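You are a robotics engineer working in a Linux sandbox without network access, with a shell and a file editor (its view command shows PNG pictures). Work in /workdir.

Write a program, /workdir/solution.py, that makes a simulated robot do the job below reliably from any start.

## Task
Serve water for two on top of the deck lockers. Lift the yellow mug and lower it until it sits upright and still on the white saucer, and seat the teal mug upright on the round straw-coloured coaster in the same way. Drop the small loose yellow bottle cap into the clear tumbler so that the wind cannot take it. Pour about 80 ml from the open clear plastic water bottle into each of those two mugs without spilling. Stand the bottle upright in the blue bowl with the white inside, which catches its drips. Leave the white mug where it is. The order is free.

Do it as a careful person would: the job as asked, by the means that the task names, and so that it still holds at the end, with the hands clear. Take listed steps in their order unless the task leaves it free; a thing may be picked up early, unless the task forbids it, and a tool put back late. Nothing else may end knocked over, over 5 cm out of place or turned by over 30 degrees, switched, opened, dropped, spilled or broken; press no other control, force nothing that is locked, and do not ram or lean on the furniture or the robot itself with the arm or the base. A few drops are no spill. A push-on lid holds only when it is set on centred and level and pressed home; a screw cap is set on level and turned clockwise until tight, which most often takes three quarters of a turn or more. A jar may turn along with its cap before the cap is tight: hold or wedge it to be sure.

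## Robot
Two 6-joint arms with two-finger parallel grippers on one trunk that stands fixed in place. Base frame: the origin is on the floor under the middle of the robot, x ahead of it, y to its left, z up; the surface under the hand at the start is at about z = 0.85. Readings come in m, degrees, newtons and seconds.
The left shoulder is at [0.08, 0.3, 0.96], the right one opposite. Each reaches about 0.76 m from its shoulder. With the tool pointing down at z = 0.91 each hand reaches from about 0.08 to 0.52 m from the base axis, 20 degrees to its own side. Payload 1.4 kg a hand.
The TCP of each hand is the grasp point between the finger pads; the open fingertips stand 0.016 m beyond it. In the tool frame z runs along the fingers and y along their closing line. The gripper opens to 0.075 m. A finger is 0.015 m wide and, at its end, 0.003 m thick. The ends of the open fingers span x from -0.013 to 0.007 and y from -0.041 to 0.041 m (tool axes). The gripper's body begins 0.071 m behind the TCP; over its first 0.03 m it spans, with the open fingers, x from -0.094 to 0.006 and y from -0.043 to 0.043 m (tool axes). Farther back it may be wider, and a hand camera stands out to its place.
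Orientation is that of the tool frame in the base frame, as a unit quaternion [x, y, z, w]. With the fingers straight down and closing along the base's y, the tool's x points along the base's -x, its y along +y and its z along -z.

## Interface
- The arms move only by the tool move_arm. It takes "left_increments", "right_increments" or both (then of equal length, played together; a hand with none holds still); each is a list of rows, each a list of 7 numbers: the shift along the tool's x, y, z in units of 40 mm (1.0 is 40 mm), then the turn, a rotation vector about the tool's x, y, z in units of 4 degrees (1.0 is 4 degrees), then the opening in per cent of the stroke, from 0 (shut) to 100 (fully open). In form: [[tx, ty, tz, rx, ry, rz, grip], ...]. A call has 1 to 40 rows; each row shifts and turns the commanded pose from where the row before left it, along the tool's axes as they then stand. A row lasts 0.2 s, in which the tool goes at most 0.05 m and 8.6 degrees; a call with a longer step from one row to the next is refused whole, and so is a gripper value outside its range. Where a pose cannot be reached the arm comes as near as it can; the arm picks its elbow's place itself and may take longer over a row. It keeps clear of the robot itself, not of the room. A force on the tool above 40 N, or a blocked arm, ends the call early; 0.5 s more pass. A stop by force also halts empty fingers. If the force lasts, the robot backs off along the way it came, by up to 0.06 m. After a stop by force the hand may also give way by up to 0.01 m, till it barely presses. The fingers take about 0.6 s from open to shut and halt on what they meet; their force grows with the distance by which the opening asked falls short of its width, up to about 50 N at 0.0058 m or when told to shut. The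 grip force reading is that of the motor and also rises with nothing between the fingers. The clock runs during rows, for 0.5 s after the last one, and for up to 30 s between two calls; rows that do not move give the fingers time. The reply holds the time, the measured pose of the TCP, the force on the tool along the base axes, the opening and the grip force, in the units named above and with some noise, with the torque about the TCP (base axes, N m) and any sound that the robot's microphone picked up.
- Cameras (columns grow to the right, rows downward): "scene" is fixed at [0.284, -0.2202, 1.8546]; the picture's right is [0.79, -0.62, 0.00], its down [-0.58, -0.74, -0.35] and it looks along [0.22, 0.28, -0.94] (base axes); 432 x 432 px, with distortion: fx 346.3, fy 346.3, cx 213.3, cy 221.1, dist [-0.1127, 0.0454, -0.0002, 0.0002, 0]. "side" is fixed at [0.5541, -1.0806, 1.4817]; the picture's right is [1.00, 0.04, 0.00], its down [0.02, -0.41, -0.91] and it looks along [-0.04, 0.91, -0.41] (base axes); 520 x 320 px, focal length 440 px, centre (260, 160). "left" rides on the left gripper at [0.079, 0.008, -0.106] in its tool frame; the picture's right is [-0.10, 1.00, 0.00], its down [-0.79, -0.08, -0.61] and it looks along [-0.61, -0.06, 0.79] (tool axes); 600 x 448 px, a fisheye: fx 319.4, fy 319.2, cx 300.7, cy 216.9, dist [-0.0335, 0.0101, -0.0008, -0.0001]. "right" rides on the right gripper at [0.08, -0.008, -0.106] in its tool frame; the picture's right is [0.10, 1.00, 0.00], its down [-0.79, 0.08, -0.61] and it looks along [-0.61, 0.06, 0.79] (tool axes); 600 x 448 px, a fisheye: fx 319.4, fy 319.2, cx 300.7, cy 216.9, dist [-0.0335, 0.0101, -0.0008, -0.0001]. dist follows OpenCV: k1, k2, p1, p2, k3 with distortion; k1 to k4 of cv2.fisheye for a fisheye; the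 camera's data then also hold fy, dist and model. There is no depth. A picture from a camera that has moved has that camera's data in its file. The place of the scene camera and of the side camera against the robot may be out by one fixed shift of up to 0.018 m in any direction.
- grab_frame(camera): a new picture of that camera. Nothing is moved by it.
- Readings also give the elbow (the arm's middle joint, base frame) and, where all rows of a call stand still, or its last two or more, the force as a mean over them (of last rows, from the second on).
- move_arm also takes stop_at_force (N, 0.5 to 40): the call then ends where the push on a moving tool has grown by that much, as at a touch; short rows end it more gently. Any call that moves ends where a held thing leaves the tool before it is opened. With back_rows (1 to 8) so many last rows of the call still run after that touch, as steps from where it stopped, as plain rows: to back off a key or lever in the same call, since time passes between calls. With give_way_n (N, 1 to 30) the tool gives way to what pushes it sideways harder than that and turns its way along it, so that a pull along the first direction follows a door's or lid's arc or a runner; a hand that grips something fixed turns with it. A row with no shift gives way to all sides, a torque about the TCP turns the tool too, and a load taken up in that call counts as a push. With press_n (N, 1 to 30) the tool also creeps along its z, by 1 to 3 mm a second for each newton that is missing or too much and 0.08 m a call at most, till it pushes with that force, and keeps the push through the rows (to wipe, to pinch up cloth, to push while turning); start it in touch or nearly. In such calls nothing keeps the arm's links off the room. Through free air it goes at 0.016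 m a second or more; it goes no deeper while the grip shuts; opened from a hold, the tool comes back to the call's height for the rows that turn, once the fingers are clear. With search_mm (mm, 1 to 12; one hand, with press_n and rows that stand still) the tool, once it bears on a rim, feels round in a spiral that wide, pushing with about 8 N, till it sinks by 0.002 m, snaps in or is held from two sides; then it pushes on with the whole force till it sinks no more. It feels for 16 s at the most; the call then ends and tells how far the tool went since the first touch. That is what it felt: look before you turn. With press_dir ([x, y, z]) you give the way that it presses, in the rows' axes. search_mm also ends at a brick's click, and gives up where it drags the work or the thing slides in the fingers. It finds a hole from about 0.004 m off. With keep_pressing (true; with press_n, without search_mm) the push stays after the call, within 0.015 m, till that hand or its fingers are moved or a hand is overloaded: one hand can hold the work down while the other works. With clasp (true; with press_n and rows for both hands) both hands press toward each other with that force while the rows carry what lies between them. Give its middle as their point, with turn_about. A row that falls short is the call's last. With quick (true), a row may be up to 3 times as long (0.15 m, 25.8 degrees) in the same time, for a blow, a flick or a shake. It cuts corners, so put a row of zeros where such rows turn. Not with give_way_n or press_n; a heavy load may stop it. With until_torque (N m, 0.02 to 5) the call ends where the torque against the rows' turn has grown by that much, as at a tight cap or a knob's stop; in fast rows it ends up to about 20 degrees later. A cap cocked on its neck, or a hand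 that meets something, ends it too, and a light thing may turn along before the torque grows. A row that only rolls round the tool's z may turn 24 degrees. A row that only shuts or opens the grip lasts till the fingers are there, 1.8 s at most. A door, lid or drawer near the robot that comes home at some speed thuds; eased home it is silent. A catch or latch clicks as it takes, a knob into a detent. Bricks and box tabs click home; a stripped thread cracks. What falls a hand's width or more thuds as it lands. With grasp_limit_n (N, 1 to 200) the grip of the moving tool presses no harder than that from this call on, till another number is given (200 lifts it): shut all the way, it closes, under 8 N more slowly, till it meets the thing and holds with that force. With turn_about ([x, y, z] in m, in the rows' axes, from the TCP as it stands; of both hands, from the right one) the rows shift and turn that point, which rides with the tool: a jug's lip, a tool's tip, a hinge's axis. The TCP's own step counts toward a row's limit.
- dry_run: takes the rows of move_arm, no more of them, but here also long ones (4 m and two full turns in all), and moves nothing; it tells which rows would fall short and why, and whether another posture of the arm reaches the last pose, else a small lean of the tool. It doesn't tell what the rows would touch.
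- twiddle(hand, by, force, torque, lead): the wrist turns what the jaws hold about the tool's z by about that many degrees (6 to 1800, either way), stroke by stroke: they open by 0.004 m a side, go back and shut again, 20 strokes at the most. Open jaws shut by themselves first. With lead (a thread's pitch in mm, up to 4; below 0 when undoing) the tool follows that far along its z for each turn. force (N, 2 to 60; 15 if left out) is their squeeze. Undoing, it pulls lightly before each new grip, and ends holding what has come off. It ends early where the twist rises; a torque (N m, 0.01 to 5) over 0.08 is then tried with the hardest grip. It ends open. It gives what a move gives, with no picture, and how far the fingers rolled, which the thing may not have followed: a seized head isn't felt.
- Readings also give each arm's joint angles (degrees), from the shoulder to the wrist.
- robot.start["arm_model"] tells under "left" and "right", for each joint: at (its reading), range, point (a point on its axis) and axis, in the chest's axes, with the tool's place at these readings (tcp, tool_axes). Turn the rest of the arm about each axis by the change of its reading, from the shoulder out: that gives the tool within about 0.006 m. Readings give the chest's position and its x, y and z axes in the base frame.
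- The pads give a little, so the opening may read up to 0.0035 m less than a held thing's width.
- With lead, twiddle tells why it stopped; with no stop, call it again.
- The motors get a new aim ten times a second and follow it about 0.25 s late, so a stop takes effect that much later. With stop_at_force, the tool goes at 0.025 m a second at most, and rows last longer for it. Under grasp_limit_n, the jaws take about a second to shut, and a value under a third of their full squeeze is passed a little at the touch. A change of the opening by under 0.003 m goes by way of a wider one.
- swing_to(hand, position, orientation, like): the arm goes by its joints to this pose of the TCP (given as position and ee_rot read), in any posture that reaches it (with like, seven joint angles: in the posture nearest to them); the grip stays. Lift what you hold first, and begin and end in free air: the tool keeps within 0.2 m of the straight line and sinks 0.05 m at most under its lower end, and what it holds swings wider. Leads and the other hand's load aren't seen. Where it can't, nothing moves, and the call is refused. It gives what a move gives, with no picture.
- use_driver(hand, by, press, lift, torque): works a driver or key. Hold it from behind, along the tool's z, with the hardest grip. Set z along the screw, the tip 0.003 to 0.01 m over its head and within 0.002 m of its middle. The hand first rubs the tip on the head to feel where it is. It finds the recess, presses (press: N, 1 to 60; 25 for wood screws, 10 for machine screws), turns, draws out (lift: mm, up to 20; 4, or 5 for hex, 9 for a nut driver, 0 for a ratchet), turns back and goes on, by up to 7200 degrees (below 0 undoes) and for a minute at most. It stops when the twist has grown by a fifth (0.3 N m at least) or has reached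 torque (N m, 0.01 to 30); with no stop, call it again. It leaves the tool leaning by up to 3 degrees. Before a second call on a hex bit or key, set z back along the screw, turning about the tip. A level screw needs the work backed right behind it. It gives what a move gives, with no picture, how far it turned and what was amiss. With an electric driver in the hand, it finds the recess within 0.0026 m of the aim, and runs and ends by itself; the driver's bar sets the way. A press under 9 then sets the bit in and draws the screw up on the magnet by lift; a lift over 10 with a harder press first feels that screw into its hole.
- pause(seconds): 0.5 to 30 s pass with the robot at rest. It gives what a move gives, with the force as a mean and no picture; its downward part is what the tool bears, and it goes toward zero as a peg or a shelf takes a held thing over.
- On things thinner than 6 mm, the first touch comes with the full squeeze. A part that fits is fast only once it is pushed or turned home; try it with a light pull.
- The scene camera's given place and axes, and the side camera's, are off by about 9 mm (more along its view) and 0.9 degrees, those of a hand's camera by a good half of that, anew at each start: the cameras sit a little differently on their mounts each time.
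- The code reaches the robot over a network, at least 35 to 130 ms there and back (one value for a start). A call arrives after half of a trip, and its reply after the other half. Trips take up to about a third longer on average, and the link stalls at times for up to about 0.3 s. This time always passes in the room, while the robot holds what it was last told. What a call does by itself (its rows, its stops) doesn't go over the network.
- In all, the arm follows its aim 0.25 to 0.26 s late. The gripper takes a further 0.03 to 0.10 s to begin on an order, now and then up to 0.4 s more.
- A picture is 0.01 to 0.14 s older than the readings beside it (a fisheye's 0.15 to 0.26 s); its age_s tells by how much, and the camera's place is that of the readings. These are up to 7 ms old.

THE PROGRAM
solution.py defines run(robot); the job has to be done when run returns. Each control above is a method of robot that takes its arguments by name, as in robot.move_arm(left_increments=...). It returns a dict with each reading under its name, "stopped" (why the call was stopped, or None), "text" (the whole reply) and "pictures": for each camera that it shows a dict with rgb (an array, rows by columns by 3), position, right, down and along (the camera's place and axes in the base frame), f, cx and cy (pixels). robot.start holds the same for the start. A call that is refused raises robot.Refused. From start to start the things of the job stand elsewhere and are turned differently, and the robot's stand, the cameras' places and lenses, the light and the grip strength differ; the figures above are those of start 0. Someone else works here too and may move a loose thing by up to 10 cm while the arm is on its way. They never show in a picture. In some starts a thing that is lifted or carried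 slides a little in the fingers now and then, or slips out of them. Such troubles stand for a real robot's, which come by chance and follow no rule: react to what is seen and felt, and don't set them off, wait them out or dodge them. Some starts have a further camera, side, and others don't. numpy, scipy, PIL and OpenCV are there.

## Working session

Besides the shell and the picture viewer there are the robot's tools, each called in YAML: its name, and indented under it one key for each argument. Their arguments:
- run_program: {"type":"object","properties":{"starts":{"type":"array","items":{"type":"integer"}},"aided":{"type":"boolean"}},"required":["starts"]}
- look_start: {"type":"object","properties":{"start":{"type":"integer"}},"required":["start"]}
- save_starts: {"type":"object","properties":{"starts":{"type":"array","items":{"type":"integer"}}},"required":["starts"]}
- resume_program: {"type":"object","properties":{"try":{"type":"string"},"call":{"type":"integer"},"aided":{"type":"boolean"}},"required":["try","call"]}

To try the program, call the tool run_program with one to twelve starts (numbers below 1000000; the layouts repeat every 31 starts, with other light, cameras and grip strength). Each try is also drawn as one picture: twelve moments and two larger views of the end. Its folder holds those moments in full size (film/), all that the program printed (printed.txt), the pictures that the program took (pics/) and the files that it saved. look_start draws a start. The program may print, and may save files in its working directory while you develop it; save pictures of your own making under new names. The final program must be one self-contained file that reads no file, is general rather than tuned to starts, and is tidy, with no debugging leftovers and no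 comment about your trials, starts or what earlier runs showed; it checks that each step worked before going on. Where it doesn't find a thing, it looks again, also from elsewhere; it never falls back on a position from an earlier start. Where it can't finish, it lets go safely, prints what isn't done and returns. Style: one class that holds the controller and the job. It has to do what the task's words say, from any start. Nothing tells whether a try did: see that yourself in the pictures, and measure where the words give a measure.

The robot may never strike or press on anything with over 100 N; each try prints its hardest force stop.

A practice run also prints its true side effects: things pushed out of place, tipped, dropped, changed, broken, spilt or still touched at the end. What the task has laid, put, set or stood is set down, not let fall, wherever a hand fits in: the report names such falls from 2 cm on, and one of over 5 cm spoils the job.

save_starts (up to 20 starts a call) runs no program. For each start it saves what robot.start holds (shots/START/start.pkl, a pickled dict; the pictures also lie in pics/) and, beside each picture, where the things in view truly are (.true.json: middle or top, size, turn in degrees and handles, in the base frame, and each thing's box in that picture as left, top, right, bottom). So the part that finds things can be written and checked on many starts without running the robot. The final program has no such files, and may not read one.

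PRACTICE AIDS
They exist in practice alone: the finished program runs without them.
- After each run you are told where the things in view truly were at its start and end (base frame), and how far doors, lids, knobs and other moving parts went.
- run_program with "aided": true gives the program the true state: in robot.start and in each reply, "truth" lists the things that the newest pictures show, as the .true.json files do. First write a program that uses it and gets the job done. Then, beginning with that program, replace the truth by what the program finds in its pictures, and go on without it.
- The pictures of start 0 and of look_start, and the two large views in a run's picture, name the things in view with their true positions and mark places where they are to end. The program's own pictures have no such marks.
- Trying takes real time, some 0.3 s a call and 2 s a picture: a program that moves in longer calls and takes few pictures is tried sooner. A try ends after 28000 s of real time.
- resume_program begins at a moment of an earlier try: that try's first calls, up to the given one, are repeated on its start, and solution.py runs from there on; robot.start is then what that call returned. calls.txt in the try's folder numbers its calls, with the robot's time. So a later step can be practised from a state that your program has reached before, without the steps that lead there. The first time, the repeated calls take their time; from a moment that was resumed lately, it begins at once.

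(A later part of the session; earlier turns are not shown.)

```bash
cd /workdir; cat src/e_plan.py; cat src/d_find.py
```

```text
    # ------------------------------------------------------------------ planning

    def optimise(self, merit, low, high, count):
        """The best parameters in a box and their merit, by sampling ever closer round the best so far."""
        low, high = np.array(low), np.array(high)
        draws = self.random.uniform(low, high, (count, len(low)))
        for width in (0.12, 0.06, 0.025):
            elite = draws[np.argsort(-merit(draws))[:12]]
            draws = elite[np.arange(count // 3) % len(elite)]
            draws[len(elite):] += width * (high - low) * self.random.standard_normal(draws[len(elite):].shape)
            draws = draws.clip(low, high)
        merits = merit(draws)
        return draws[merits.argmax()], merits.max()

    def handle_spheres(self, yaw):
        centres = HANDLE[1:5, :1] * self.heading(np.asarray(yaw))[..., None, :] + HANDLE[1:5, 1:] * UP
        return np.concatenate([centres, np.full(centres.shape[:-1] + (1,), 0.011)], -1)

    def hand_spheres(self, opening, name=None, load=None):
        """Spheres round a hand and the thing that it carries, in the tool's axes."""
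        spheres = [self.both_fingers(FINGER, opening), PALM]
        if name:
            edge = self.heading(np.arange(8) * np.pi / 4) * (BODIES[name][0][0] - 0.008) + 0.01 * UP
            parts = [np.c_[edge, np.full(8, 0.01)]]
            parts += [[(0, 0, z, radius)] for radius, height in BODIES[name]
                      for z in np.arange(height - radius / 2, radius, -0.03)]
            parts = np.concatenate(parts + ([self.handle_spheres(self.handle[name])] if name in self.handle else []))
            spheres.append(np.c_[load[0] + parts[:, :3] @ load[1].T, parts[:, 3]])
        return np.concatenate(spheres)

    def own_spheres(self, hand):
        name = self.held[hand]
        return self.hand_spheres(self.reply[hand + "_width"], name, name and self.load_frame(hand))

    def arm_spheres(self, hand, poses, spheres):
        """The spheres round a whole arm at these poses, in the base frame, and the joints' room."""
        joints, room = self.joints_for(hand, poses)
        links, radii = self.forward(hand, joints, links=True)
        centres = np.concatenate([poses[..., None, :3] + spheres[:, :3] @ self.axes(poses).swapaxes(-1, -2), links], -2)
        radii = np.broadcast_to(np.r_[spheres[:, 3], radii][:, None], centres.shape[:-1] + (1,))
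        return np.concatenate([centres, radii], -1), room

    def obstacles(self, hand=None, skip=(), gone=()):
        """Upright cylinders (x, y, radius, top) and spheres to keep off.  A skipped mug leaves its handle;
        with a hand, the other arm counts too."""
        names = [name for name in self.known if name not in gone]
        cylinders = [(*self.foot(name)[:2], radius, self.foot(name)[2] + height)
                     for name in names if name not in skip for radius, height in BODIES[name]]
        balls = [self.handle_spheres(self.handle[name]) + np.r_[self.foot(name), 0]
                 for name in names if name in self.handle]
        if hand:
            other = OTHER[hand]
            balls.append(self.arm_spheres(other, self.true_pose(other), self.own_spheres(other))[0] + [0, 0, 0, 0.01])
        return np.reshape(cylinders, (-1, 4)), np.concatenate(balls + [np.zeros((0, 4))])

    def gaps(self, spheres, obstacles):
        """The least distance of each set of spheres from the obstacles, the lockers and the railing; distances
        beyond a hand's width are not told apart."""
        x, y, z, radius = np.ascontiguousarray(np.moveaxis(np.float32(spheres), -1, 0))
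        railing = max([0.81] + [self.foot(name)[0] + BODIES[name][0][0] + 0.02 for name in self.known])
        gaps = np.minimum(z - TOP + 0.005, railing - x)
        for cx, cy, size, top in np.float32(obstacles[0]):
            out, over = np.sqrt((x - cx) ** 2 + (y - cy) ** 2) - size, z - top
            apart = np.sqrt(np.maximum(out, 0) ** 2 + np.maximum(over, 0) ** 2)
            gaps = np.minimum(gaps, apart + np.minimum(np.maximum(out, over), 0))
        low, high = (np.array([bound(part) for part in (x, y, z)]) for bound in (np.min, np.max))
        balls = obstacles[1]
        near = np.linalg.norm(balls[:, :3] - balls[:, :3].clip(low, high), axis=-1) < balls[:, 3] + 0.11
        for cx, cy, cz, size in np.float32(balls[near]):
            gaps = np.minimum(gaps, np.sqrt((x - cx) ** 2 + (y - cy) ** 2 + (z - cz) ** 2) - size)
        return (gaps - radius).min(-1)

    def clearance(self, hand, poses, spheres, obstacles):
        """How far the arm keeps from everything at each pose; negative too where a pose is out of reach."""
        spheres, room = self.arm_spheres(hand, poses, spheres)
        gaps = self.gaps(spheres, obstacles)
        return np.where(room > 0, gaps, np.minimum(gaps, 0) + 0.2 * room - 0.005)

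    def route(self, hand, start, goal, spheres, obstacles, carrying):
        """Poses along a smooth curve that keeps clear of everything, and keeps low with a load; or None."""

        def curve(bends, count):
            t = np.linspace(0, 1, count)[:, None]
            return start + t * (goal - start) + t * (1 - t) * np.c_[4 * (1 - t) ** 2, 6 * t * (1 - t), 4 * t * t] @ bends

        def costs(bends):
            poses = curve(bends, 24)
            gaps = self.clearance(hand, poses, spheres, obstacles)
            steps = np.linalg.norm(np.diff(poses, axis=-2) * SCALE, axis=-1)
            danger = np.maximum(wide - gaps, 0) ** 2 + 0.1 * np.maximum(0.006 - gaps, 0)
            height = carrying * np.maximum(poses[..., 1:, 2] - min(start[2], goal[2]), 0)
            return (steps * (1 + 30 * height) + (steps + 0.004) * 8000 * (danger[..., 1:] + danger[..., :-1])).sum(-1)

        def varied(elite, count, width):
            noise = self.random.standard_normal((count, 3, 6)) + self.random.standard_normal((count, 1, 6))
            bends = elite[np.arange(count) % len(elite)] + width * spread * noise * self.random.random((count, 1, 1))
            return np.concatenate([elite, bends])

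        wide, elite = 0.024 if carrying else 0.03, np.zeros((1, 3, 6))
        span = np.clip(np.linalg.norm((goal - start) * SCALE), 0.12, 0.25)
        spread = span * np.array([0.35, 0.35, 0.35, 1.2, 0 if carrying else 1.2, 0])
        for effort in range(4):
            for width in (1 + effort, 1, 0.6, 0.4, 0.25, 0.15) * bool(effort):
                bends = varied(elite, 80 * effort * (1 + (width > 1)), width)
                elite = bends[np.argsort(costs(bends))[:8]]
            poses = curve(elite[0], 80)
            gaps = self.clearance(hand, poses, spheres, obstacles)
            ends = min(gaps[0], gaps[-1]) - 0.003
            if gaps[-1] < -0.004:
                return None
            if gaps.min() > min((wide, 0.012, 0.009, 0.006)[effort], ends) and (effort or gaps[20:60].min() > wide):
                return poses
        return None

    def polar(self, hand, azimuth, radius, height, pitch, yaw=0, roll=0):
        """The true pose for one that is read, given from the arm's base in degrees that count outward."""
        angles = np.array([azimuth + yaw, 0, roll]) * SIDE[hand] * DEG + [0, pitch * DEG, 0]
        place = BASE * [1, SIDE[hand], 0] + radius * self.heading(np.array(azimuth * SIDE[hand] * DEG)) + height * UP
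        return self.as_pose(*self.true_frame(hand, self.inverse(hand, place, self.axes(np.r_[place, angles]))[0]))

    @staticmethod
    def bearing(hand, place):
        return np.arctan2(place[1] - BASE[1] * SIDE[hand], place[0] - BASE[0])

    def grasp_poses(self, name, foot, grasps):
        """The pose of each grasp (azimuth, pitch, variant), and the step back from it into free air.
        A mug is pinched at its rim, on the side that the variant's sign gives."""
        azimuth, pitch, variant = np.moveaxis(grasps, -1, 0)
        ahead, angles = self.heading(azimuth), np.stack([azimuth, pitch, 0 * pitch], -1)
        apex = self.axes(np.concatenate([ahead, angles], -1)) @ APEX
        if name == "bottle":
            position, back = foot + 0.004 * ahead + (0.1 + 0.012 * variant[..., None]) * UP, -0.07 * ahead
        elif name == "cap":
            position, back = foot + 0.002 * ahead + 0.001 * UP - apex, 0.035 * UP + 0 * ahead
        else:
            slope = np.tan(pitch)[..., None]
            depth = np.minimum(0.021, 0.04 * slope)
            chord = depth / slope + np.minimum(depth / np.tan(pitch[..., None] + 42 * DEG), 0)
            wall = 0.0355 * np.sign(variant[..., None]) * np.cross(UP, ahead)
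            position, back = foot + wall + chord / 2 * ahead + (0.088 - depth) * UP - apex, (depth + 0.02) * UP
        return np.concatenate([position, angles], -1), np.concatenate([back, 0 * back], -1)

    def farther(self, hand, place, margin):
        """The shift of a pose that tests whether the arm has this much reach to spare."""
        return np.r_[(margin + SHORTFALL) * self.heading(self.bearing(hand, place)), 0, 0, 0]

    def contact_clearance(self, hand, name, foot, grasps, obstacles, margin=0.0):
        """The clearance of grasps on a thing at this foot, from the step back to the hold, with a margin of reach."""
        poses, back = self.grasp_poses(name, foot, grasps)
        room = self.joints_for(hand, poses + self.farther(hand, foot, margin))[1]
        poses = np.stack([poses + (name == "cap") * back / 2, poses + back])
        gaps = self.clearance(hand, poses, self.hand_spheres(GRIPS[name].opening), obstacles).min(0)
        return np.where(room > 0, gaps, np.minimum(gaps, 0) + 0.2 * room - 0.005)

    def goal_clearance(self, hand, name, goal, grasps, turns, obstacles, margin):
        """The same where the thing has been carried to the goal and turned."""
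        grasps = grasps + np.multiply.outer(turns, [1, 0, 0])
        gaps = self.contact_clearance(hand, name, goal, grasps, obstacles, margin)
        if name in self.handle:
            handles = self.handle_spheres(self.handle[name] + turns) + np.r_[goal, 0]
            gaps = np.minimum(gaps, self.gaps(handles, obstacles) + 0.005)
        return gaps

    def plan_grasp(self, name, goal):
        """The best way to take a thing and carry it to the goal, or None."""
        hands = [hand for hand in (["right"] if name == "bottle" else SIDE) if not self.held[hand]]
        for margin in (0.03, 0.018, 0.008, 0.0, -0.004):
            plans = [plan for plan in (self.best_grasp(hand, name, goal, margin) for hand in hands) if plan]
            if plans:
                return max(plans, key=lambda plan: plan.merit - 12 * plan.peak)
        return None

    def best_grasp(self, hand, name, goal, margin):
        """One hand's best grasp with this margin of reach, or None."""
        foot, pitches = self.foot(name), np.array(GRIPS[name].pitches) * DEG
        here = self.obstacles(skip=[name])
        there = self.obstacles(skip=["tumbler"] * (name == "cap"), gone=[name])
        offset = np.array([self.bearing(hand, foot), 0, 0])

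        def gaps(draws):
            grasps = draws[..., :3] + offset
            turns = self.bearing(hand, goal) + draws[..., 3] - grasps[..., 0]
            return np.minimum(self.contact_clearance(hand, name, foot, grasps, here, max(margin, 0.002)),
                              self.goal_clearance(hand, name, goal, grasps, turns, there, margin))

        def merit(draws):
            free = gaps(draws)
            return (120 * np.minimum(free, 0.008) + 25 * np.minimum(free, 0.022) - draws[:, ::3] ** 2 @ [0.15, 0.15]
                    - 2 * np.abs(draws[:, 1] - pitches[1]) - 0.2 * (name == "bottle") * draws[:, 2])

        best, score = self.optimise(merit, [-1.2, pitches[0], -1, -1.2], [1.2, pitches[2], 1, 1.2], 900)
        if gaps(best) < 0:
            return None
        grasp = best[:3] + offset
        start = self.grasp_poses(name, foot, grasp)[0]
        load = (foot - start[:3]) @ self.axes(start), self.axes(start).T
        end = self.carry_poses(load, goal + self.hover_height(name, goal) * UP, self.bearing(hand, goal) + best[3])
        start[2] += self.hover_height(name, foot)
        way = self.route(hand, start, end, self.hand_spheres(0.01, name, load), self.obstacles(gone=[name]), True)
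        return None if way is None else Plan(hand, grasp, score, way[:, 2].max() - start[2])

    def carry_poses(self, load, foot, azimuths, tilts=np.eye(3)):
        """The poses at which a load has its foot there and is upright, with the tool at these azimuths; tilts
        turn it further about the foot."""
        spin = np.asarray(azimuths) - np.arctan2(load[1][2, 1], load[1][2, 0])
        axes = tilts @ self.turn(2, spin) @ load[1].T
        return self.as_pose(foot - axes @ load[0], axes)

    def plan_placing(self, hand, goal):
        """The best stance for setting a hand's load down at the goal, and the clearance there.  A stance is the
        tool's azimuth and a slight lean of the load, which lets the arm reach farther."""
        name, load = self.held[hand], self.load_frame(hand)
        yaws, leans = (grid.ravel() * DEG for grid in np.meshgrid(np.arange(-70, 71, 2), np.arange(0, 9.1, 1.5)))
        azimuths = self.bearing(hand, goal) + yaws
        tilts = self.turn(2, azimuths) @ self.turn(1, -leans) @ self.turn(2, -azimuths)
        poses = self.carry_poses(load, goal, azimuths, tilts)
        back = self.grasp_poses(name, goal, poses[:, 3:])[1]
        obstacles = self.obstacles(skip=[SEATS[name][0]] * (name == "cap"))
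        gaps = self.clearance(hand, np.stack([poses, poses + back]), self.hand_spheres(GRIPS[name].opening), obstacles)
        room = self.joints_for(hand, poses + self.farther(hand, goal, 0.002))[1]
        poses[:, 2] += self.hover_height(name, goal)
        above = self.clearance(hand, poses, self.own_spheres(hand), obstacles)
        gaps = np.minimum(gaps.min(0), above + 0.003)
        best = np.argmax(np.minimum(gaps, 0.025) + 0.3 * np.minimum(room, 0) - 0.004 * yaws ** 2 - 0.2 * leans)
        return (azimuths[best], tilts[best]), gaps[best]

    def hover_height(self, name, goal):
        """How high over the goal a load must be to clear the rim of its seat."""
        seat = SEATS[name][0]
        on_seat = seat in self.known and np.hypot(*(goal - self.foot(seat))[:2]) < 0.03
        return TOP + on_seat * BODIES[seat][0][1] + 0.027 - goal[2]

    def pour_poses(self, load, foot, pours, tilts):
        """The right hand's poses for pours (azimuth, direction, drop) into a mug at this foot, at these tilts."""
        azimuth, direction, drop = (column[..., None] for column in np.moveaxis(pours, -1, 0))
        toward, sine, cosine = self.heading(direction), np.sin(tilts)[:, None], np.cos(tilts)[:, None]
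        height = drop[..., None] + np.maximum(0.088, 0.213 * cosine + 0.018 * sine)
        lip = foot + height * UP - np.interp(tilts, [0, 40 * DEG], [0.1, 0.007])[:, None] * toward
        base = lip - 0.213 * (sine * toward + cosine * UP) - 0.012 * (cosine * toward - sine * UP)
        turns = self.turn(2, direction) @ self.turn(1, tilts) @ self.turn(2, -direction)
        return self.carry_poses(load, base, azimuth, turns)

    def plan_pour(self, name, foot, load, margin):
        """The best pour into a mug at this foot, a pose from which the left hand can watch it, and the spheres
        that the right arm then takes up; or None."""
        tilts, spheres = np.array([0, 14, 28, 42, 55, 66, 75, 84, 94]) * DEG, self.hand_spheres(0.06, "bottle", load)
        here = np.hypot(*(foot - self.foot(name))[:2]) < 0.03
        others = self.obstacles(skip=[name], gone=["bottle"] + [name] * (not here))
        radius, height = BODIES[name][0]
        obstacles = np.r_[others[0], [[foot[0], foot[1], radius, foot[2] + height]]], others[1]
        bearing = self.bearing("right", foot)

        def pours(draws):
            return draws @ [[1, 1, 0], [0, 1, 0], [0, 0, 1]] + [bearing, bearing + np.pi / 2, 0]

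        def gaps(draws):
            poses = self.pour_poses(load, foot, pours(draws), tilts)
            room = np.minimum(self.joints_for("right", poses + self.farther("right", foot, margin))[1], 0)
            room += np.minimum(BOTTLE_REACH - np.linalg.norm(poses[..., :2] - BASE[:2] * [1, -1], axis=-1), 0)
            return np.where(room < 0, 0.2 * room, self.clearance("right", poses, spheres, obstacles)).min(-1)

        def merit(draws):
            return 100 * np.minimum(gaps(draws), 0.016) - 25 * draws[:, 2] - draws[:, :2] ** 2 @ [0.2, 0.6]

        best = self.optimise(merit, [-65 * DEG, -45 * DEG, 0.035], [25 * DEG, 25 * DEG, 0.085], 360)[0]
        if gaps(best) < min(margin, 0.012):
            return None
        arm = self.arm_spheres("right", self.pour_poses(load, foot, pours(best), tilts), spheres)[0]
        targets = foot + np.outer([0.07, 0.12 + best[2]], UP) - np.outer([0, 0.02], self.heading(pours(best)[1]))
        watch = self.plan_view("left", targets, (50, 56, 64), 0.22, arm, others, 0.012 + margin)
        return None if watch is None else (pours(best), watch, arm.reshape(-1, 4))

    def plan_view(self, hand, targets, elevations, distance, arm, obstacles, margin):
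        """A pose whose camera sees the first of two targets from about this far and this high (least, best, most)
        and if it can the second, clear of and not blinded by the other arm's spheres at its poses; or None."""
        target, obstacles = targets[0], (obstacles[0], np.concatenate([obstacles[1], arm.reshape(-1, 4)]))

        def assess(draws):
            azimuth, elevation, reach, spin, across, up = np.moveaxis(draws, -1, 0)
            sight = self.turn(2, self.bearing(hand, target) + azimuth) @ self.turn(1, elevation + np.pi / 2)
            axes = sight @ self.turn(2, spin) @ self.turn(1, -across) @ self.turn(0, -up) @ self.mount[hand][1].T
            ray = -reach[..., None] * sight[..., 2]
            poses = self.as_pose(target + ray - axes @ self.mount[hand][0], axes)
            line = target + np.linspace(0.3, 1, 8)[:, None] * ray[..., None, :]
            blind = self.gaps(np.insert(line, 3, 0.0, -1), (np.zeros((0, 4)), arm[-1]))
            steep = 0.1 * (70 * DEG - poses[..., 4]) + 0.05
            room = np.minimum(self.joints_for(hand, poses + self.farther(hand, target, 0.012))[1] - 2 * DEG, 0)
            gaps = self.clearance(hand, poses, self.hand_spheres(STROKE), obstacles)
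            return poses, np.minimum(np.minimum(gaps, blind + 0.015), steep) + room

        def merit(draws):
            poses, gaps = assess(draws)
            local = np.einsum("ni,nij->nj", targets[1] - poses[:, :3], self.axes(poses)) - self.mount[hand][0]
            rays = self.unit(local @ self.mount[hand][1])
            astray = np.maximum(np.abs(rays[:, :2] + [0, 0.33]) - [0.58, 0.15], 0).sum(-1)
            return (60 * np.minimum(gaps, 0.045) - 8 * np.abs(draws[:, 2] - distance) - 6 * astray
                    - 3 * np.abs(draws[:, 1] - elevations[1] * DEG) - 0.5 * draws[:, 4] ** 2)

        best = self.optimise(merit, [-1.2, elevations[0] * DEG, 0.85 * distance, -0.6, -0.65, 0.26],
                             [1.2, elevations[2] * DEG, 1.5 * distance, 3.8, 0.65, 0.44], 900)[0]
        pose, gap = assess(best)
        return pose if gap > margin else None

    def free_spots(self, name, near):
        """Vacant places amid the things where this one could stand, the nearest first."""
        feet = np.array([self.foot(other) for other in self.known])
        low, high = feet.min(0), feet.max(0)
        spots = self.lattice((low + high) / 2 * [1, 1, 0] + TOP * UP, (high - low)[:2] / 2 - 0.015, 0.025)
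        body = np.c_[spots + 0.045 * UP, np.full(len(spots), BODIES[name][0][0])][:, None]
        cylinders, balls = self.obstacles(gone=[name])
        cylinders[:, 3] = 2
        room = self.gaps(body + [0, 0, 0.02, 0], (cylinders, balls))
        order = np.argsort(np.linalg.norm(spots - near, axis=-1) - 4 * np.minimum(room, 0.03))
        return spots[order][room[order] > 0.012]

    # ------------------------------------------------------------------ finding things

    @staticmethod
    def lattice(centre, half, step):
        x, y = np.meshgrid(*(np.arange(-int(size / step), int(size / step) + 1) * step for size in half))
        return centre + np.stack([x.ravel(), y.ravel(), 0 * x.ravel()], -1)

    def resting(self, name, feet):
        """These places at the height at which the thing would rest there, on the lockers or on its seat."""
        feet = np.array(feet)
        feet[..., 2] = TOP
        if name in SEATS and SEATS[name][0] in self.known:
            seat, height = SEATS[name]
            feet[..., 2] += height * (np.linalg.norm((feet - self.foot(seat))[..., :2], axis=-1) < BODIES[seat][0][0])
        return feet

    @staticmethod
    def paired(name, other):
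        return any({thing, seat} == {name, other} for thing, (seat, _) in SEATS.items())

    def match(self, views, name, feet, masks, reach):
        """How well a thing would fit the pictures at each of these feet: up to 1, and 0 where it is unseen."""
        total, count = np.sum([self.evidence(view, name, feet, mask, reach) for view, mask in zip(views, masks)], 0)
        return total / (count + 4 * len(OUTLINES[name]) + 6)

    def search(self, name, views, centre, half):
        """The best vacant place for a thing within a rectangle, and its match."""
        masks = [self.free_mask(view, name) for view in views]
        feet = self.lattice(centre, half, 0.008)
        for other in self.known:
            if other != name and not self.paired(name, other):
                least = min(BODIES[name][0][0], 0.065) + min(BODIES[other][0][0], 0.065) - 0.02
                feet = feet[np.hypot(*(feet - self.foot(other))[:, :2].T) > least]
        feet = self.resting(name, feet)
        best = feet[np.argsort(-self.match(views, name, feet, masks, 0.006))[:12]]
        feet = np.concatenate([self.lattice(foot, (0.006, 0.006), 0.002) for foot in best])
        scores = self.match(views, name, feet, masks, 0.003)
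        return feet[scores.argmax()], scores.max()

    def locate(self, name, views, centre=AREA[0], half=AREA[1], least=0.33):
        """Searches for a thing and tracks it from where it is found.  Tells whether it was."""
        foot, score = self.search(name, views, centre, half)
        if score > least:
            self.put(name, foot, 0.02)
            for view in sorted(views, key=lambda view: -(self.agreement([view], name) or 0)):
                self.fit([view], [name], self.state.copy())
        return score > least

    def agreement(self, views, name):
        """The mean edge evidence for a thing being where it is believed to be, or None if too little shows."""
        total, count = np.sum([self.support(view, name) for view in views], 0)
        return total / count if count >= 12 else None

    def sees(self, views, name):
        return (self.agreement(views, name) or 0) > SURE[name]

    def doubted(self, views, name):
        """Whether the pictures as a whole, or one from a hand, speak against the belief about a thing."""
        groups = [views] + [[view] for view in views if view["camera"] in SIDE]
        agreements = [self.agreement(group, name) for group in groups]
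        return any(agreement is not None and agreement < SURE[name] for agreement in agreements)

    def look(self, *cameras):
        """Takes pictures, updates the filter, and tracks down whatever has been moved or has slid."""
        views = [self.snap(camera) for camera in cameras]
        for view in views:
            self.absorb(view)
        slid = [name for name in self.loads()
                if name != "cap" and (self.refit_load(name, views) or self.doubted(views, name))]
        doubted = [name for name in self.known if self.doubted(views, name)]
        for camera in self.fixed:
            if (slid or doubted) and camera not in cameras:
                views.append(self.snap(camera))
                self.absorb(views[-1])
        for name in slid:
            if self.doubted(views, name):
                self.refit_load(name, views, self.likeliest_drop(name, views))
        for name in doubted:
            agreement = self.agreement(views, name) or 0
            if agreement < SURE[name] + 0.15:
                self.locate(name, views, self.foot(name), (0.13, 0.13), max(0.3, agreement + 0.05))
        for view in views:
            for name in MUGS:
                if name in self.known:
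                    self.vote_handle(view, name)
        return views

    def likeliest_drop(self, name, views):
        """How far along its own axis a load has run down through the fingers, by the pictures."""
        foot, axes = self.thing_frame(name)
        drops = np.arange(0, 0.08, 0.002)
        feet = foot - np.outer(drops, axes[:, 2])
        totals = sum(self.evidence(view, name, feet, self.free_mask(view, name, foot), 0.004, axes)[0] for view in views)
        return drops[np.argmax(totals - 1e3 * (feet[:, 2] < TOP - 0.008) * (drops > 0))]

    def refit_load(self, name, views, drop=0.0):
        """Fits a load anew as if it had slid in the fingers.  Keeps that, and says so, if it fits clearly better."""
        hand, before = self.holder(name), (self.state.copy(), self.covariance.copy())
        total, count = np.sum([self.support(view, name) for view in views], 0)
        slot = self.slot[hand, "load"]
        self.state[slot] -= np.r_[drop * self.load_frame(hand)[1][:, 2], 0, 0, 0]
        prior, spread = self.state.copy(), self.slide(hand, 0.007, 7 * DEG)
        root, sights = np.linalg.cholesky(spread), []
        for view in views:
            self.place_camera(view)
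            edges = self.edges(view, self.masks(view, [name]))
            if edges:
                sights.append((view, edges, self.twists(view, [name])[name][:, slot] @ root))
        self.state[slot] += root @ self.likeliest(sights)
        self.covariance[slot, slot] += spread
        self.fit(views, [name], prior)
        slid = sum(self.support(view, name)[0] for view in views) > total + 3 + 0.04 * count
        if not slid:
            self.state, self.covariance = before
        for view in views:
            self.place_camera(view)
        return slid

    def vote_handle(self, view, name):
        """Gathers evidence for the side on which a mug has its handle, from the colour beside its body."""
        foot, yaws = self.foot(name), np.arange(72) * 5 * DEG
        mask, image = self.free_mask(view, name, foot), self.channel(view, OUTLINES[name][0][3])
        rim = foot + 0.037 * self.heading(yaws) + 0.086 * UP
        shows = self.in_sight(view, mask, rim - view["eye"])
        if shows.sum() < 20 or not self.sees([view], name):
            return
        body = self.project(view, foot + self.hull_points(name)[0] * [1.08, 1.08, 1.03])
        cv2.fillConvexPoly(mask, cv2.convexHull(body.astype(np.int32)), 0)
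        points = foot + HANDLE[:, :1] * self.heading(yaws)[:, None] + HANDLE[:, 1:] * UP
        colour, own = (self.sample(image, self.project(view, part), 0) for part in (points, rim[shows]))
        votes = np.clip(3 * (colour / max(np.percentile(own, 70), 0.3) - 0.6), -1, 1)
        votes *= self.in_sight(view, mask, points - view["eye"])
        self.votes[name] = 0.9 * self.votes.get(name, 0) + votes.sum(-1)
        self.handle[name] = yaws[sum(np.roll(self.votes[name], k) for k in (-1, 0, 1)).argmax()]
```

```bash
cd /workdir; ls runs | tail -20; cat show.sh; cat dbg.py; cat lg.py | head -60
```

```text
012_start0
013_start12
014_start12
015_start32
015_start35
015_start39
015_start48
015_start52
015_start57
017_start52
018_start52
019_start52
020_start35
020_start48
020_start57
020_start65
020_start68
020_start69
020_start71
020_start72
# show.sh run from to [filter-out]
awk -v a=$2 -v b=$3 '$1>=a && $1<=b' runs/$1/log.txt | grep -v "${4:-zzzz}" | sed "s/np.float64//g;s/array//g;s/  */ /g;s/'TRUE', //;s/picnic water //;s/, 'mid'.*//" | cut -c1-190


import pickle, time, traceback, copy
LIMIT = 1100
np.set_printoptions(precision=1, suppress=True, linewidth=220)
class Proxy:
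    def __init__(s, robot): s.r = robot; s.start = robot.start; s.Refused = robot.Refused; s.log = []; s.n = 0; s.truth = []; s.t = 0
    def call(s, name, **k):
        if s.t > LIMIT: raise KeyboardInterrupt
        r = getattr(s.r, name)(**k); s.n += 1; s.t = r.get('t', s.t)
        c = dict(r)
        if r.get('pictures'):
            c['pictures'] = {n: dict(p, rgb=cv2.imencode('.png', p['rgb'])[1]) for n, p in r['pictures'].items()}
            s.truth = r.get('truth', [])
        s.log.append(('call', s.n, name, k, c)); return r
    def move_arm(s, **k): return s.call('move_arm', **k)
    def swing_to(s, **k): return s.call('swing_to', **k)
    def grab_frame(s, **k): return s.call('grab_frame', **k)
    def pause(s, **k): return s.call('pause', **k)
FIELDS = 'state covariance known handle votes mount seen_at held water weight opening trim wanted command load_centre onset sought beside pour_room'.split()
class Dbg(WaterService):
    depth = 0
    def say(s, *a):
        s.out.write('%3d %5.1f ' % (s.robot.n, s.reply['t']) + ' ' * s.depth + ' '.join(map(str, a)) + '\n'); s.out.flush()
    def shot(s, tag):
        s.robot.log.append((tag, s.robot.n, copy.deepcopy({f: getattr(s, f) for f in FIELDS if hasattr(s, f)})))
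    def snap(s, c):
        v = super().snap(c); s.robot.log.append(('view', s.robot.n, c, v['joints'], v['widths'])); return v
    def look(s, *c):
        s.shot('before'); V = super().look(*c); s.shot('after')
        for v in V:
            s.say('look', v['camera'], ' '.join('%s%d' % (n[:3], 100 * a) for n in s.known + s.loads() if (a := s.agreement([v], n)) is not None))
        for h, n in s.held.items():
            if n:
                f, A = s.thing_frame(n); c = f + A[:, 2] * BODIES[n][-1][1] / 2
                T = [(np.linalg.norm(t['centre'] - c), t) for t in s.robot.truth if 'tilt' in t]
                t = min(T, key=lambda x: x[0])[1] if T else None
                lf, lA = s.load_frame(h)
                s.say('  load', n, 'foot', (f - TOP * UP) * 1000, 'tilt', np.degrees(A[:2, 2]), 'inhand', lf * 1000, np.degrees(lA[:, 2]), 'W %.1f w %.1f' % (s.weight[h], s.reply[h + '_width'] * 1000), t and ('TRUE', t['name'], t['centre'], 'tilt', t['tilt'], t['foot_top_z'], 'mid', (c * 1000)))
        return V
    def locate(s, name, *a, **k):
        old = s.foot(name); r = super().locate(name, *a, **k); s.say('locate', name, r, old * 1000, s.foot(name) * 1000); return r
    def settle(s, h, *a):
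        n = s.robot.n; e = lambda: (s.reading(h)[0] - s.forward(h, s.wanted[h])[0]) * 1000
        e0 = e(); super().settle(h, *a); s.say('settle', h, e0, '->', e(), s.robot.n - n, 'trim', np.degrees(s.trim[h]))
    def measure(s, v, n):
        s.shot('measure'); r = super().measure(v, n); s.say('measure', n, '%.1f' % r, 'W %.1f' % s.weight['right'], 'tilt %.1f' % np.degrees(np.arccos(s.thing_frame('bottle')[1][2, 2])), [t['tilt'] for t in s.robot.truth if 'bottle' in t['name']]); return r
    def refit_load(s, n, v, *a):
        r = super().refit_load(n, v, *a)
        if r or a: s.say("SLID" if r else "NOSLIDE", n, *a)
        return r
    def lip_miss(s, *a):
        r = super().lip_miss(*a); s.say('lip miss %.1f' % (r * 1000)); return r
def traced(name):
    def f(s, *a, **k):
        shape = lambda x: getattr(x, 'shape', None)
        show = lambda x: np.degrees([x[0], np.arccos(x[1][2, 2])]) if name == 'plan_placing' and isinstance(x, tuple) else round(np.degrees(x), 1) if name == 'splash' and isinstance(x, float) else x if isinstance(x, (str, float, int, type(None))) else (np.r_[x[:3] * 1000, np.degrees(x[3:])] if shape(x) == (6,) else x * 1000) if isinstance(x, np.ndarray) and x.size < 7 else '.'
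        s.say(name, *map(show, a)); s.shot(name); s.depth += 1
        try: r = getattr(WaterService, name)(s, *a, **k)
        except Exception as e: s.say('!!', repr(e)); raise
        finally: s.depth -= 1
        if name.startswith('plan') or name == 'calibrate_mount': s.say('  ->', r if not isinstance(r, tuple) else [np.degrees(x) if shape(x) == (3,) else show(x) for x in r])
        if name in ('grip', 'lower'): s.say('  -> width', s.reply[a[0] + '_width'], s.reply[a[0] + '_gripper_force'], 'err', (s.reading(a[0])[0] - s.forward(a[0], s.wanted[a[0]])[0]) * 1000, s.held[a[0]] and (s.thing_frame(s.held[a[0]])[0] - TOP * UP) * 1000)
        if name in ('survey', 'seat'): s.say('  things', *['%s %s' % (n[:3], s.foot(n)[:2] * 1000) for n in s.known])
        return r
    setattr(Dbg, name, f)
for _n in 'seat pick place prepare fill splash aim_lip recover survey travel grip lower step_back lift plan_grasp plan_pour plan_placing set_aside calibrate_mount'.split(): traced(_n)
def run(robot):
    p = Proxy(robot); w = Dbg(p); w.out = open('log.txt', 'w')
    try: w.serve()
    except KeyboardInterrupt: print('LIMIT')
    except Exception: traceback.print_exc(limit=-2); traceback.print_exc(file=w.out)
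    finally:
        w.shot('end'); pickle.dump((robot.start, p.log), open('log.pkl', 'wb'))
"""offline loader for dbg logs"""
import pickle,copy,numpy as np,cv2,glob,sys
import sol
from sol import *
from util import save,grid,virt
from off import draw,named
np.set_printoptions(precision=1,suppress=True,linewidth=200)
class Fake:
    Refused=KeyError
    def __init__(s,start): s.start=start;s.next=None
    def grab_frame(s,camera): return s.next
class Log:
    def __init__(s,run):
        if not run.startswith('/'): run=sorted(glob.glob(f'/workdir/runs/{run}'))[-1]
        s.start,s.log=pickle.load(open(run+'/log.pkl','rb'))
        s.calls={e[1]:e for e in s.log if e[0]=='call'}
        s.views={e[1]:e for e in s.log if e[0]=='view'}
        s.shots=[e for e in s.log if e[0] not in('call','view')]
    def reply(s,n):
        while n>0 and 'left_position' not in s.calls[n][4]: n-=1
        return s.calls[n][4] if n else s.start
    def at(s,n,tag=None,k=-1,cls=None):
        """controller as it stood at the last shot with call number <= n (or the k-th with this tag at n)"""
        c=[e for e in s.shots if (e[1]<=n if tag is None else (e[1]==n and e[0]==tag))]
        e=c[k]; w=(cls or WaterService)(Fake(s.start))
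        for f,v in copy.deepcopy(e[2]).items(): setattr(w,f,v)
        w.reply=s.reply(n); return w
    def view(s,w,n):
        _,_,c,j,wd=s.views[n]; p=dict(s.calls[n][4]['pictures'][c]); p['rgb']=cv2.imdecode(p['rgb'],1)
        v=dict(p,camera=c,maps={},image=p['rgb'].astype(np.float32),joints=j,widths=wd); w.place_camera(v); return v
    def truth(s,n): return s.calls[n][4].get('truth',[])
    def pics(s,cam=None,lo=0,hi=9999): return [n for n,e in s.views.items() if cam in(None,e[2]) and lo<=n<=hi]
def crop(w,v,target,half,n=300):
    d=np.array(target)-v['eye'];d/=np.linalg.norm(d)
    r=np.cross(d,[0,0,1]);r/=np.linalg.norm(r);dn=np.cross(d,r)
    g=np.linspace(-half,half,n);X,Y=np.meshgrid(g,g)
    uv=w.project(v,np.array(target)+X[...,None]*r+Y[...,None]*dn).astype(np.float32)
    return cv2.remap(v['rgb'],uv[...,0],uv[...,1],cv2.INTER_CUBIC)
def label(im,t):
    im=np.ascontiguousarray(im);cv2.putText(im,str(t),(4,14),0,.45,(255,0,0),1,cv2.LINE_AA);return im
```

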